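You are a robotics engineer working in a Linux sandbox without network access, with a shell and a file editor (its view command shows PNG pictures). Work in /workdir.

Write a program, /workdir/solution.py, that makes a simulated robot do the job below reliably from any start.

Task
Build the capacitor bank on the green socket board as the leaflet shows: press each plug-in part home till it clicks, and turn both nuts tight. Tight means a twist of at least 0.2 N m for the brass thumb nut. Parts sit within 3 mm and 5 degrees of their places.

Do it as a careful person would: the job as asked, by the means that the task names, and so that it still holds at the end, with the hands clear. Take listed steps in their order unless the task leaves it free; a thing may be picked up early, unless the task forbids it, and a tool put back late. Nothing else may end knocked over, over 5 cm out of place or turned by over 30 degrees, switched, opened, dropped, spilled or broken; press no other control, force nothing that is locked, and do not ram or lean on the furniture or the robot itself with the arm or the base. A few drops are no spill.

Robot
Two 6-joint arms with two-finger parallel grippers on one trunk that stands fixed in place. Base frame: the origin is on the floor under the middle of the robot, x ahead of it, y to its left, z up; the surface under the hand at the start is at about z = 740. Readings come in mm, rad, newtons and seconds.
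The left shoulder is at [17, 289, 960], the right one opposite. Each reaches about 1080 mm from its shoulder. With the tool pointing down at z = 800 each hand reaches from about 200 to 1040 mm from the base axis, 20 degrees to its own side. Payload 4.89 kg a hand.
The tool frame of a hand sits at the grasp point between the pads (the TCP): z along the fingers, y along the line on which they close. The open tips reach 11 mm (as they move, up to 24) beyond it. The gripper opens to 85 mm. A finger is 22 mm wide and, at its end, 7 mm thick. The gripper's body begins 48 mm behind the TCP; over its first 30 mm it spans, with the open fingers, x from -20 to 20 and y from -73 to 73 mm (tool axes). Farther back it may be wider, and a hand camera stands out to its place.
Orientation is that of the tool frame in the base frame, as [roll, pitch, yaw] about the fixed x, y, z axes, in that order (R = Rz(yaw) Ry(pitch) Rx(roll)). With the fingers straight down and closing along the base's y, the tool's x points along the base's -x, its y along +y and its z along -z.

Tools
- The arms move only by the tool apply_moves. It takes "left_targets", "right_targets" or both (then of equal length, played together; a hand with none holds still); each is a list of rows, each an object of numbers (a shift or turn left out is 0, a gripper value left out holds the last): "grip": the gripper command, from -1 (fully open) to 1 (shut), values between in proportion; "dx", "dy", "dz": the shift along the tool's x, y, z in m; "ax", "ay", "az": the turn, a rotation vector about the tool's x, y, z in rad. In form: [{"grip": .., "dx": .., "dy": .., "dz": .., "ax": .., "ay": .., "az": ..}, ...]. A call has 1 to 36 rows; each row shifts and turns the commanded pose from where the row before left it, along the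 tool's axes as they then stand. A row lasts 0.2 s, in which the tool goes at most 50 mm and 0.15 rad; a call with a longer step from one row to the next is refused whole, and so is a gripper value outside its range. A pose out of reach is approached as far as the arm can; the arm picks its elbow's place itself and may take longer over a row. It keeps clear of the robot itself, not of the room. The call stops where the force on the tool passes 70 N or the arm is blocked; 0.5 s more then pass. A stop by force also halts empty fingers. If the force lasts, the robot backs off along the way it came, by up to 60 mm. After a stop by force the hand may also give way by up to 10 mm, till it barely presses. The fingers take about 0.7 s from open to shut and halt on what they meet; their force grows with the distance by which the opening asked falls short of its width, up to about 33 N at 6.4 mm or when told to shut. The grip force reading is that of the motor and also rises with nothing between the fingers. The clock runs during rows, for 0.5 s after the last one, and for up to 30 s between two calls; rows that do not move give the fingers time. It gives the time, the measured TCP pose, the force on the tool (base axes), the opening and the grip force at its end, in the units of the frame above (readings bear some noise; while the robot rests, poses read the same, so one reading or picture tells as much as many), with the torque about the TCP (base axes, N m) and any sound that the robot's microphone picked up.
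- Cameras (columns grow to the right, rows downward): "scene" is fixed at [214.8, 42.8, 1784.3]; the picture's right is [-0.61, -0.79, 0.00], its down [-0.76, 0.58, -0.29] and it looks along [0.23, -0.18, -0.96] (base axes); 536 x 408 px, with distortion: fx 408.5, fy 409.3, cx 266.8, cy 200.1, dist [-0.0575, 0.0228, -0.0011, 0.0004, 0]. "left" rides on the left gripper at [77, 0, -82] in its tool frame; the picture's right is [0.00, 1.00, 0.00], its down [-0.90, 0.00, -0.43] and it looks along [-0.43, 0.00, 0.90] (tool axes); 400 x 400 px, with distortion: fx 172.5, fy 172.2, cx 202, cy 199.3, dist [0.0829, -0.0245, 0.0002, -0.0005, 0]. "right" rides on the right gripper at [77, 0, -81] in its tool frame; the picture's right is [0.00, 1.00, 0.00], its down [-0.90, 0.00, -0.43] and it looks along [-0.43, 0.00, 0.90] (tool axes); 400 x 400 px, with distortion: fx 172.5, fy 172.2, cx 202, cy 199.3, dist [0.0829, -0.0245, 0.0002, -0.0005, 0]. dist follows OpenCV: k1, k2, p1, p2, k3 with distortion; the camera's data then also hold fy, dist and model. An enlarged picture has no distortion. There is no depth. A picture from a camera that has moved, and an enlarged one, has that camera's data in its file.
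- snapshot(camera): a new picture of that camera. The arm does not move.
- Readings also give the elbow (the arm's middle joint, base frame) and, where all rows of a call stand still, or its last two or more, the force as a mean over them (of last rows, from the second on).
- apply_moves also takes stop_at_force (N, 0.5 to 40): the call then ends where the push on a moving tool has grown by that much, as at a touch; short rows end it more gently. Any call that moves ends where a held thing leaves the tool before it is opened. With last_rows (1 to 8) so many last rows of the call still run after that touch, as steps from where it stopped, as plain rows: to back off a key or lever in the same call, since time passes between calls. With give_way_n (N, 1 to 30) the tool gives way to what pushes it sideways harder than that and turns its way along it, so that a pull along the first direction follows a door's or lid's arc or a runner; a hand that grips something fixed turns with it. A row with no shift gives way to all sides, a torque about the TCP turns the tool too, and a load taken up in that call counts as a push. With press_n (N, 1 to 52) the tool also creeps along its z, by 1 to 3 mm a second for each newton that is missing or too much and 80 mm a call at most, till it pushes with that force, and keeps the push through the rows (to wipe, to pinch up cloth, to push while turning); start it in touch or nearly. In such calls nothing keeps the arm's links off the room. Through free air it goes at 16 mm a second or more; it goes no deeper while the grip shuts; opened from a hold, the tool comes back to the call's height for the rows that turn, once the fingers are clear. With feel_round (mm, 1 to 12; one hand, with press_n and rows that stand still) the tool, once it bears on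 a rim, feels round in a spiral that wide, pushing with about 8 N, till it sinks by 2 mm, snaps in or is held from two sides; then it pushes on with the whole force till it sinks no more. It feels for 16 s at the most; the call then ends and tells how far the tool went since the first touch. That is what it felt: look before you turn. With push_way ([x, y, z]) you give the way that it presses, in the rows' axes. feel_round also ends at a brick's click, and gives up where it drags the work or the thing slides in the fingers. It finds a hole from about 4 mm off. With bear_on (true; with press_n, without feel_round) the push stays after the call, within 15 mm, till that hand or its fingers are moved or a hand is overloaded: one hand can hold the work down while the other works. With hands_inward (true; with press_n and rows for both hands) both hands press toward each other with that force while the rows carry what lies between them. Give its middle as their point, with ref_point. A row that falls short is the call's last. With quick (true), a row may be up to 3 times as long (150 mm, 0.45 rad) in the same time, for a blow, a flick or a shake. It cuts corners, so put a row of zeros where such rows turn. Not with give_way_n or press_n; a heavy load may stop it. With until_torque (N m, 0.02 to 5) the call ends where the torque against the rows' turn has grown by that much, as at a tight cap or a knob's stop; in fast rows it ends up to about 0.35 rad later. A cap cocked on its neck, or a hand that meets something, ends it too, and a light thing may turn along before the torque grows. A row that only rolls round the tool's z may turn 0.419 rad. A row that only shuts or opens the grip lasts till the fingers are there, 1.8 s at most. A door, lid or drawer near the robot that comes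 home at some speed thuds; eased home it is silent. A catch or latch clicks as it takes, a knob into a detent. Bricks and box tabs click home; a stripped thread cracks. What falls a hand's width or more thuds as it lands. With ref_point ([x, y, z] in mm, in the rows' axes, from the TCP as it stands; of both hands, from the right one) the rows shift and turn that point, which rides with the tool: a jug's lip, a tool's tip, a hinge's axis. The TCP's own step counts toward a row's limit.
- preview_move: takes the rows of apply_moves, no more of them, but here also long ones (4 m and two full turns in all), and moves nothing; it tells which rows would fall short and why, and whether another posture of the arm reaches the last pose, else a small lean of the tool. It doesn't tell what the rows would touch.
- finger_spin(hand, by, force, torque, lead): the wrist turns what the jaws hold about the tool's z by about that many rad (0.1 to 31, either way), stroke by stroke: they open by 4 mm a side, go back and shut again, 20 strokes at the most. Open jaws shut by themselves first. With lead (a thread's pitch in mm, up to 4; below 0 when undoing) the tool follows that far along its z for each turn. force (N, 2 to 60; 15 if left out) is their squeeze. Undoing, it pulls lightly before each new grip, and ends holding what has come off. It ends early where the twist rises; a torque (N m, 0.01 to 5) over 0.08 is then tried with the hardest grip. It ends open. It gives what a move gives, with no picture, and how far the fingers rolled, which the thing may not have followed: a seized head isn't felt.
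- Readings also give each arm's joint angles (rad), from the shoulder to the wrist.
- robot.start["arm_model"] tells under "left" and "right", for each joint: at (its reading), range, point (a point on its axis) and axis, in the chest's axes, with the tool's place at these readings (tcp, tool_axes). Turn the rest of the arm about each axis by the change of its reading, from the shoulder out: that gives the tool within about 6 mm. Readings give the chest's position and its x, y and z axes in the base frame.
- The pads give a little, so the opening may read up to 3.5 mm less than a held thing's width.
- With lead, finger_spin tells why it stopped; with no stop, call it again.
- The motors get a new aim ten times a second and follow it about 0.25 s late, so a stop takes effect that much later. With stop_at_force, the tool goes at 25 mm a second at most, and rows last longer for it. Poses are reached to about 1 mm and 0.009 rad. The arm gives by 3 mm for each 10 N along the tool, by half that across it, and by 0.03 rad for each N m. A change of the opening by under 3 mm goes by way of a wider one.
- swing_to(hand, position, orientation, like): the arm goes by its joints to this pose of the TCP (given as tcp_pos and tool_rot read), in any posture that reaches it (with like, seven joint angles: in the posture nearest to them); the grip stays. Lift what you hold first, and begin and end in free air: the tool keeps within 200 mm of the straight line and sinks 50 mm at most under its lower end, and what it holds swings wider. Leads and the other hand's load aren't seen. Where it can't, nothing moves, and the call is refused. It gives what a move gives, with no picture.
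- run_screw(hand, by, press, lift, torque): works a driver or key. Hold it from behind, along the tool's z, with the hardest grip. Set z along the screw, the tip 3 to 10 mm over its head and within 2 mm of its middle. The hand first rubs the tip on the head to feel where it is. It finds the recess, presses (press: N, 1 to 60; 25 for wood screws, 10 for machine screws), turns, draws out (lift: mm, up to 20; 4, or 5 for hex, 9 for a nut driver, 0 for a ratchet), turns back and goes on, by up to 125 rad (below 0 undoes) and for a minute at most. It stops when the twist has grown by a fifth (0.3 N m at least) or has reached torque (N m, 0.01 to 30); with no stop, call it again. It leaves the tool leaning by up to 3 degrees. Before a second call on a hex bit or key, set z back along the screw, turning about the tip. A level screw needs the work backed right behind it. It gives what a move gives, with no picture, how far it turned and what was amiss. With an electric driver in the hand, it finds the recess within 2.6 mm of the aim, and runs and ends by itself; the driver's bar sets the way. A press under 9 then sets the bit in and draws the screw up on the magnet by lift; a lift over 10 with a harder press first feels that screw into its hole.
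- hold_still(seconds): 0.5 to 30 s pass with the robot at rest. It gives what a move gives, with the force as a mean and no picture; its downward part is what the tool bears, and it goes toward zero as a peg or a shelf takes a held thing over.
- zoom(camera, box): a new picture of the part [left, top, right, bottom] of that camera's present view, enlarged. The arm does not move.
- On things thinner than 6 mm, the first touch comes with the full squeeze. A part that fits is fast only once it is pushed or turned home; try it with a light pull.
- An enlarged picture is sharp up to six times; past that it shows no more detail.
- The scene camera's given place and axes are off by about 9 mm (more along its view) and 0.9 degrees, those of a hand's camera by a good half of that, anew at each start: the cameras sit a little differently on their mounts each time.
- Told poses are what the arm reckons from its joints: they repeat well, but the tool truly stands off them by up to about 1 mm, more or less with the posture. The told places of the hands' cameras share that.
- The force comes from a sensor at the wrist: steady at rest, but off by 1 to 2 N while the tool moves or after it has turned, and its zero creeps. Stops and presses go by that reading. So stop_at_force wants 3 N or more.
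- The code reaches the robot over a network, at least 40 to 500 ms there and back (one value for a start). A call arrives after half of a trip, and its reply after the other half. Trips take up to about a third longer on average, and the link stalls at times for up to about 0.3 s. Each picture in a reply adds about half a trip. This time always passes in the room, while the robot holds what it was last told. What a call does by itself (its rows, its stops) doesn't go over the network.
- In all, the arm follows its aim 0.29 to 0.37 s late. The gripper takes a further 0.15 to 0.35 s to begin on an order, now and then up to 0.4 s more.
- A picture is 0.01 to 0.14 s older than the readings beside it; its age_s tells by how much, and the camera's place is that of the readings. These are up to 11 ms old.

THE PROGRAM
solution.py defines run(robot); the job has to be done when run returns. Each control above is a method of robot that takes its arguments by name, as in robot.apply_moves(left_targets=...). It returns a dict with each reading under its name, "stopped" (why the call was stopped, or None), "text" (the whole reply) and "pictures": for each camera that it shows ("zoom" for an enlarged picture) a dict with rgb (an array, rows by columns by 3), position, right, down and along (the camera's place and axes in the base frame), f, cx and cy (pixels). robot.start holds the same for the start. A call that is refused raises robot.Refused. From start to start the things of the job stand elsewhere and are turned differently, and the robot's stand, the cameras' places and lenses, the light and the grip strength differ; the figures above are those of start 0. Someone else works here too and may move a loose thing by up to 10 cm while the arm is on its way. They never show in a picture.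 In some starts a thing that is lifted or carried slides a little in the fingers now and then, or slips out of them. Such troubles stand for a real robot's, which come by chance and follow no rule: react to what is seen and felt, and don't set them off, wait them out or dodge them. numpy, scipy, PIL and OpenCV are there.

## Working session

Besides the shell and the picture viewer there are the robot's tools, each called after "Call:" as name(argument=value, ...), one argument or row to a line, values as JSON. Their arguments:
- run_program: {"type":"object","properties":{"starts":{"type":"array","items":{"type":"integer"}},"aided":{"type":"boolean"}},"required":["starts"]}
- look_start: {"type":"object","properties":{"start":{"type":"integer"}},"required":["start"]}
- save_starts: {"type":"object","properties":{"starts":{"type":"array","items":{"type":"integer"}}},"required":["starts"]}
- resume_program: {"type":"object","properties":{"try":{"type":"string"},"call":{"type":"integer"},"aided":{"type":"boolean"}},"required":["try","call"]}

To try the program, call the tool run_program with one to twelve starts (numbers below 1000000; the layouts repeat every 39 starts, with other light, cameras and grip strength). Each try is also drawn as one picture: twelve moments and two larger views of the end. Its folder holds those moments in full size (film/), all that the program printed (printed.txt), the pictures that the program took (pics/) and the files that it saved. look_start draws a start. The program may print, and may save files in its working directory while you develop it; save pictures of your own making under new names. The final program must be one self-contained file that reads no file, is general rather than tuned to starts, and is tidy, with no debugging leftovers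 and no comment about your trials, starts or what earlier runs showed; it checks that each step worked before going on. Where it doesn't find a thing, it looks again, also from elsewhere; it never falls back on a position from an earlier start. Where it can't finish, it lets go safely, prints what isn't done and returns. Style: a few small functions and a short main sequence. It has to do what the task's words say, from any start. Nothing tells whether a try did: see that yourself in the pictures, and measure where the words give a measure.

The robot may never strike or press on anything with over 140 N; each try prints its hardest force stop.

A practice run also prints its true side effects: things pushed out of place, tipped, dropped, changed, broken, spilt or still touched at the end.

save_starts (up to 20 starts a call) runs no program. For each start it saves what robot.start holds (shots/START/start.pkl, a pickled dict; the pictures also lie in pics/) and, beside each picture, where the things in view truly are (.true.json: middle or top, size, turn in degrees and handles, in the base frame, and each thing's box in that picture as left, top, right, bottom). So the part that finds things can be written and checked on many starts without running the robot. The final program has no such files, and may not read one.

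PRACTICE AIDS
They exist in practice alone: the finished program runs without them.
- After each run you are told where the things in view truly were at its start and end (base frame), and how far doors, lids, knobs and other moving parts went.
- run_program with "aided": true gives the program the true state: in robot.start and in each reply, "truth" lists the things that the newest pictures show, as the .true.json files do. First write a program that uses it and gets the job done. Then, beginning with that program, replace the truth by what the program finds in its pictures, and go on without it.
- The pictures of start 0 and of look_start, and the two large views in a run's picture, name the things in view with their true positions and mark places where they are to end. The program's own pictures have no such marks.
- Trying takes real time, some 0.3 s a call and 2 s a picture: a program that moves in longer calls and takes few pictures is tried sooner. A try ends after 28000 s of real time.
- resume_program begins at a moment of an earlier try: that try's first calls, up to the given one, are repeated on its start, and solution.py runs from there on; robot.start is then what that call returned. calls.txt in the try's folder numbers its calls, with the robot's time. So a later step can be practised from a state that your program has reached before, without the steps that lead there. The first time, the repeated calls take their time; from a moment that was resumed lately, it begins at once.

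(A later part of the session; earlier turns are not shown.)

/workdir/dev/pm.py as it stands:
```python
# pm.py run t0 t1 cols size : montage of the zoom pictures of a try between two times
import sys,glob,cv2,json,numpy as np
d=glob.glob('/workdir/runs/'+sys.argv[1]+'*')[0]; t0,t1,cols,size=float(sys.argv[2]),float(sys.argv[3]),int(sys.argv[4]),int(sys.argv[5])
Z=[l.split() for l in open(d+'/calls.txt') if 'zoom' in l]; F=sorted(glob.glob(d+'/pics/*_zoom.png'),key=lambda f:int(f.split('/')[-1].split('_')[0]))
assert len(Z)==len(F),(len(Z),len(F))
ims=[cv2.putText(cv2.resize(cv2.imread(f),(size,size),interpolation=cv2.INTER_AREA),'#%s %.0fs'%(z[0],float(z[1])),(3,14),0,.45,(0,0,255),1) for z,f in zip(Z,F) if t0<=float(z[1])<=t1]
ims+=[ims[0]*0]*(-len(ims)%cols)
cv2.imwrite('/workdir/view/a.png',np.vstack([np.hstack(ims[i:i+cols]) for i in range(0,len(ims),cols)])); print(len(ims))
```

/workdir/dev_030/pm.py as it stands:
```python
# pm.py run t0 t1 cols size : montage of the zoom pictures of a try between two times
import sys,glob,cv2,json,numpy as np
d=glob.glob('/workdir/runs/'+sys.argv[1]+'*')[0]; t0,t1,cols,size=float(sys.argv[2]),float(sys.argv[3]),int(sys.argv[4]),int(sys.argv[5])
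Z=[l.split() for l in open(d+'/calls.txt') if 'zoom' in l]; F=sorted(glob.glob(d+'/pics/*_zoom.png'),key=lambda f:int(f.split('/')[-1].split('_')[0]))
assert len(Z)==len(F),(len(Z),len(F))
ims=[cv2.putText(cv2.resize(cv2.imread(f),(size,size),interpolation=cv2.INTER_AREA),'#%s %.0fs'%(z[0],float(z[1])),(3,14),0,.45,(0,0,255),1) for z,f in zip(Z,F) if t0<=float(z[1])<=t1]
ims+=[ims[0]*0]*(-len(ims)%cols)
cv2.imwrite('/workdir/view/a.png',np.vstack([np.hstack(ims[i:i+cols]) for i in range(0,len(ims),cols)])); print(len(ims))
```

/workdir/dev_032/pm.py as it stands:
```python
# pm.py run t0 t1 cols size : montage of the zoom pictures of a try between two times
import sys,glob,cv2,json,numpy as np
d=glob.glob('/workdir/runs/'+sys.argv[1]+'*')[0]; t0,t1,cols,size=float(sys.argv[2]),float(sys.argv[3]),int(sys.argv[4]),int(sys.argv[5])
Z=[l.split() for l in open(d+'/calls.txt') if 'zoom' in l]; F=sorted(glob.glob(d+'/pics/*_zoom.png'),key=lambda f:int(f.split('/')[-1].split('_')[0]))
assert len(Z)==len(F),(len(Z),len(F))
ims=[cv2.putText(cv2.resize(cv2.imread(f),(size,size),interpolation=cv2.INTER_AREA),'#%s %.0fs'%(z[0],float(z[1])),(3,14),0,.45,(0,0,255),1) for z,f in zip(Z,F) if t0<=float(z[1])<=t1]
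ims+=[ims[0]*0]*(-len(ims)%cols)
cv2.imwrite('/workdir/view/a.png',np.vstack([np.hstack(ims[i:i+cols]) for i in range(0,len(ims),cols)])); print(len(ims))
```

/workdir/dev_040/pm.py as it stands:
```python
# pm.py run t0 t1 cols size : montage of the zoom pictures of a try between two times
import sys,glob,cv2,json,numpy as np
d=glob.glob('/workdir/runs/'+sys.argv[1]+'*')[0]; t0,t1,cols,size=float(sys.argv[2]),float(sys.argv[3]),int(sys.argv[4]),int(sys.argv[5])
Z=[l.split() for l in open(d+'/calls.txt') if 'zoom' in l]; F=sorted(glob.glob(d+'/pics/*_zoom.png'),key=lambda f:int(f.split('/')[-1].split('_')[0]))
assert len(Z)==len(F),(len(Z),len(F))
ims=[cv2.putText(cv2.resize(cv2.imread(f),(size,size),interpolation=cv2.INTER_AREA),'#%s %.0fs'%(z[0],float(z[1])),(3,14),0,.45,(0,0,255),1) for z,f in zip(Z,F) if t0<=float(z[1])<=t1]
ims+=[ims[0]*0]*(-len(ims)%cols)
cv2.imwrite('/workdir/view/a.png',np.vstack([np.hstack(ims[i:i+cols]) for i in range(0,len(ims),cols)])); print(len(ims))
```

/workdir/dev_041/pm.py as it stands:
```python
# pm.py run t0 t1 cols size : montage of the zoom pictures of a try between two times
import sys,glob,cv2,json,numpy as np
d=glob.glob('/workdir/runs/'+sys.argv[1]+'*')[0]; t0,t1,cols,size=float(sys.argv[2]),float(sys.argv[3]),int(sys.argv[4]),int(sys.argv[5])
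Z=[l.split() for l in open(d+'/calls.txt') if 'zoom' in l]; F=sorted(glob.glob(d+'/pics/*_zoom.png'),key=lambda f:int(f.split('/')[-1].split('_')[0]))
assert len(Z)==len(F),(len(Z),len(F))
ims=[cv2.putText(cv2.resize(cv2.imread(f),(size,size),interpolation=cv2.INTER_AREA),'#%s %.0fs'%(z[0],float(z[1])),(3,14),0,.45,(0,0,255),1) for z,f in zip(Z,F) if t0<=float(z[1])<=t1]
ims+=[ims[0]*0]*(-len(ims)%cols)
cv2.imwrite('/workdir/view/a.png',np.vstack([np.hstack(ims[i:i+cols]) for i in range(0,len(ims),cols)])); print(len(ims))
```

View /workdir/view/a.png

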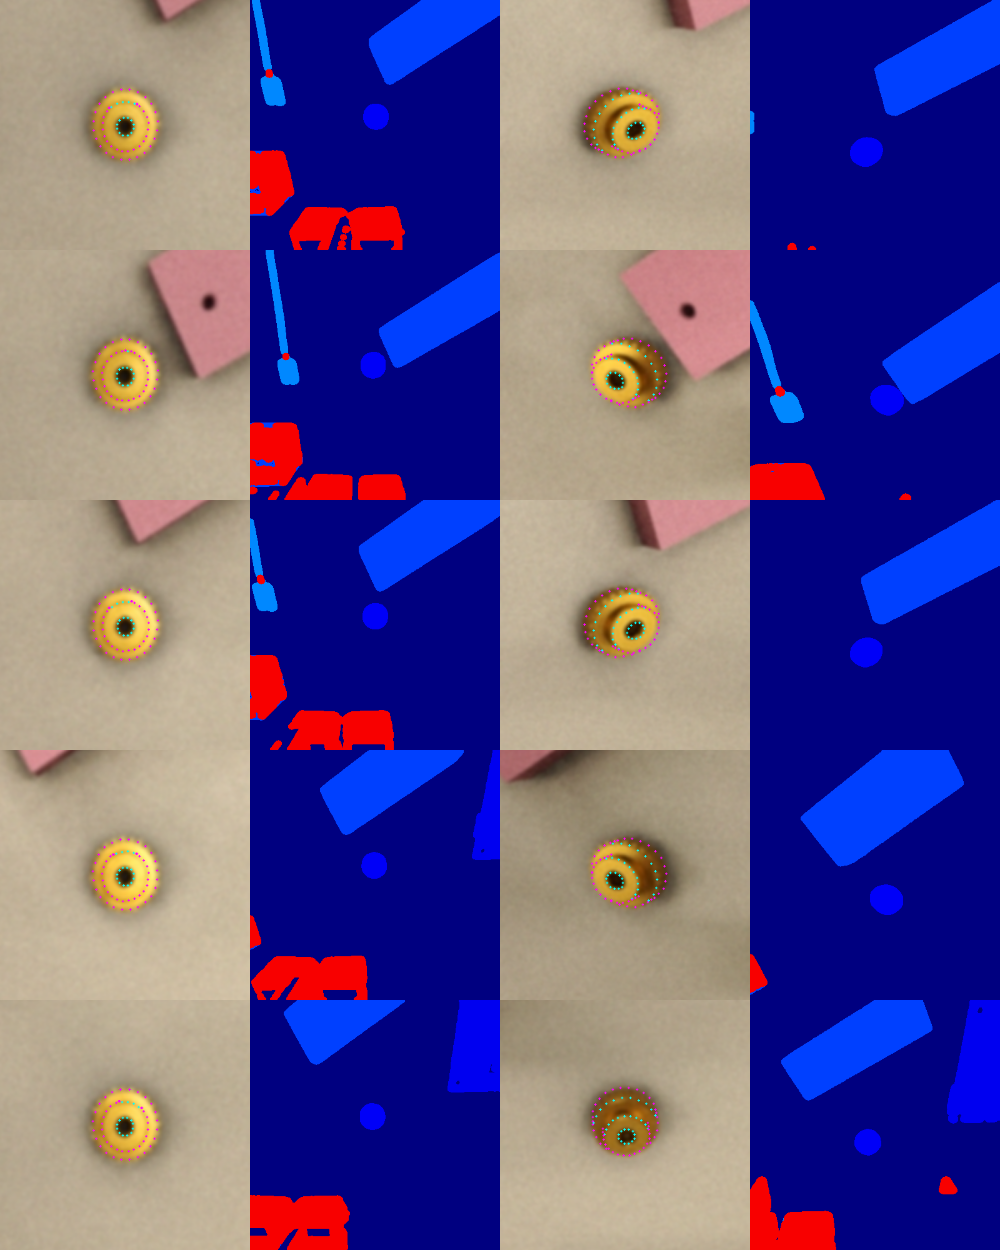

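View /workdir/runs/042_start72514/film.png

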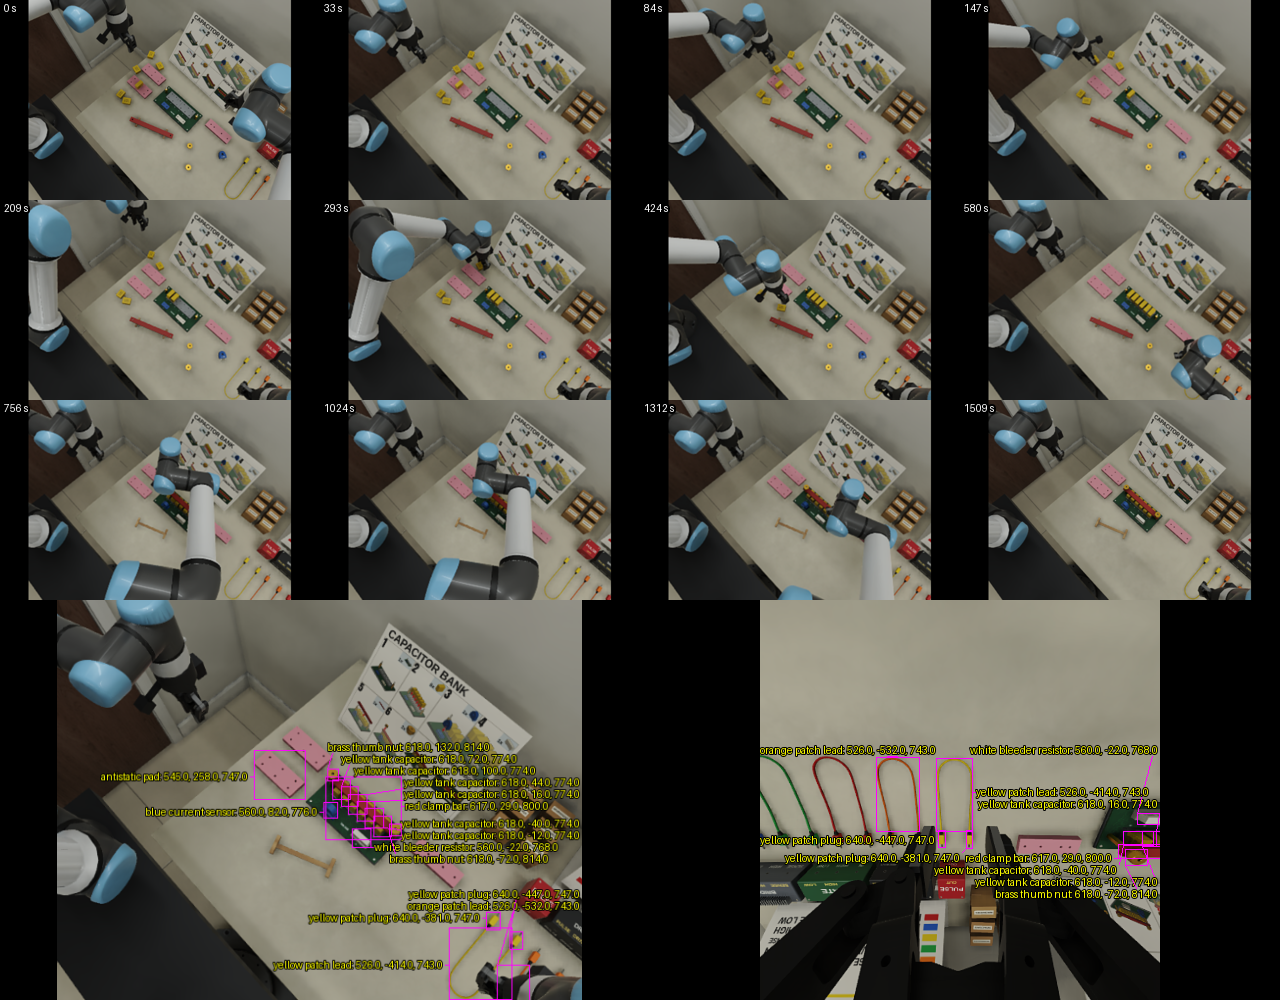

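```bash
cd /workdir; awk '$2>=610 && $2<=715 {printf "%s %s %s; ", $1,$2,substr($4,1,5)}' runs/042_start72514/calls.txt; echo; python dev/pm.py 042_start72514 640 715 4 300
```

```text
341 610.4 apply; 342 611.5 apply; 343 619.1 apply; 344 619.2 zoom; 345 621.1 apply; 346 624.8 apply; 347 627.6 apply; 348 628.9 apply; 349 630.4 apply; 350 630.5 zoom; 351 632.6 apply; 352 635.7 apply; 353 635.8 zoom; 354 638.9 apply; 355 642.0 apply; 356 642.1 zoom; 357 645.3 apply; 358 645.4 zoom; 359 648.8 apply; 360 650.0 apply; 361 653.2 apply; 362 655.9 apply; 363 656.0 zoom; 364 658.5 apply; 365 660.4 apply; 366 661.9 apply; 367 663.8 apply; 368 665.5 apply; 369 668.9 apply; 370 669.0 zoom; 371 673.3 apply; 372 677.2 apply; 373 678.5 apply; 374 680.0 apply; 375 680.1 zoom; 376 682.1 apply; 377 683.8 apply; 378 683.9 zoom; 379 687.2 apply; 380 689.7 apply; 381 689.8 zoom; 382 691.3 apply; 383 691.4 zoom; 384 696.1 apply; 385 697.4 apply; 386 700.1 apply; 387 703.0 apply; 388 703.1 zoom; 389 705.5 apply; 390 707.0 apply; 391 708.5 apply; 392 710.2 apply; 393 712.1 apply; 394 712.2 zoom; 395 714.6 apply; 
12
```

View /workdir/view/a.png

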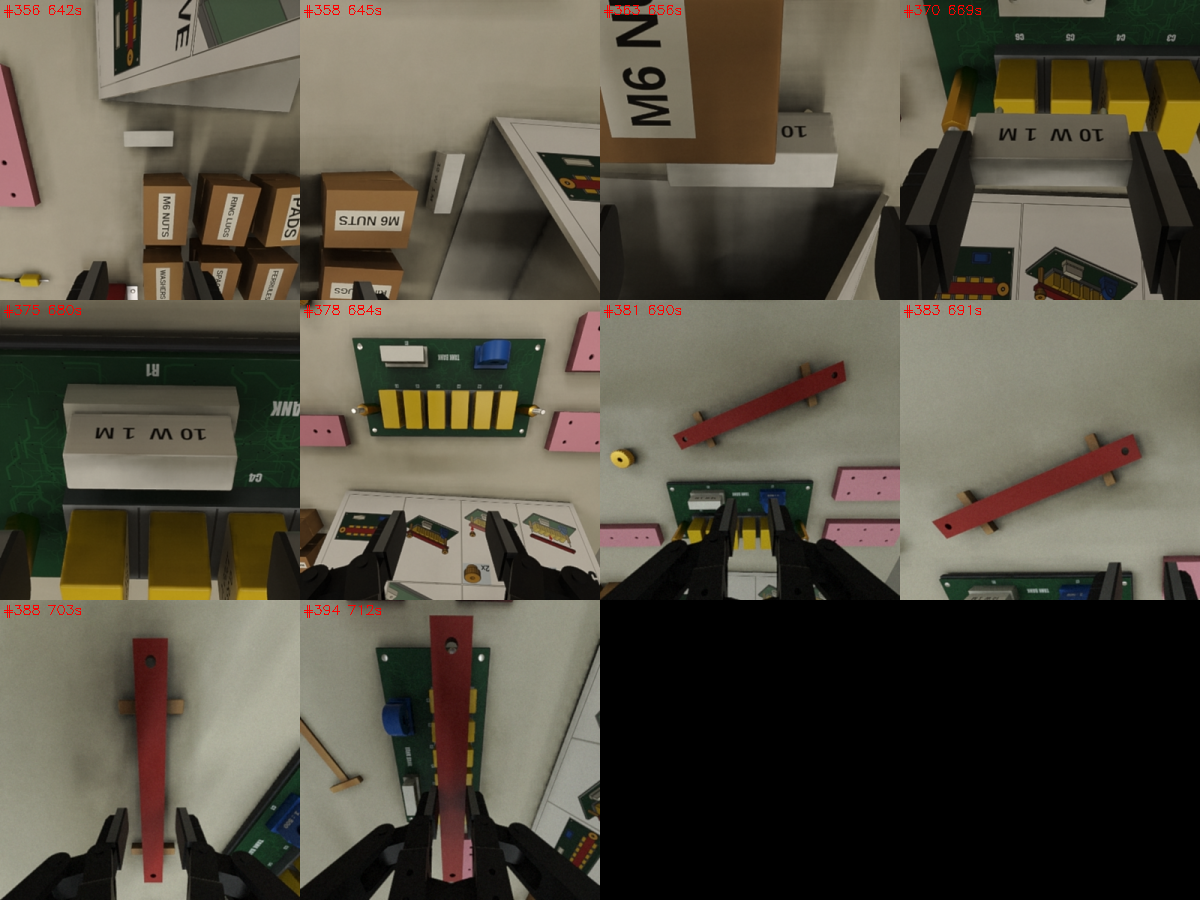

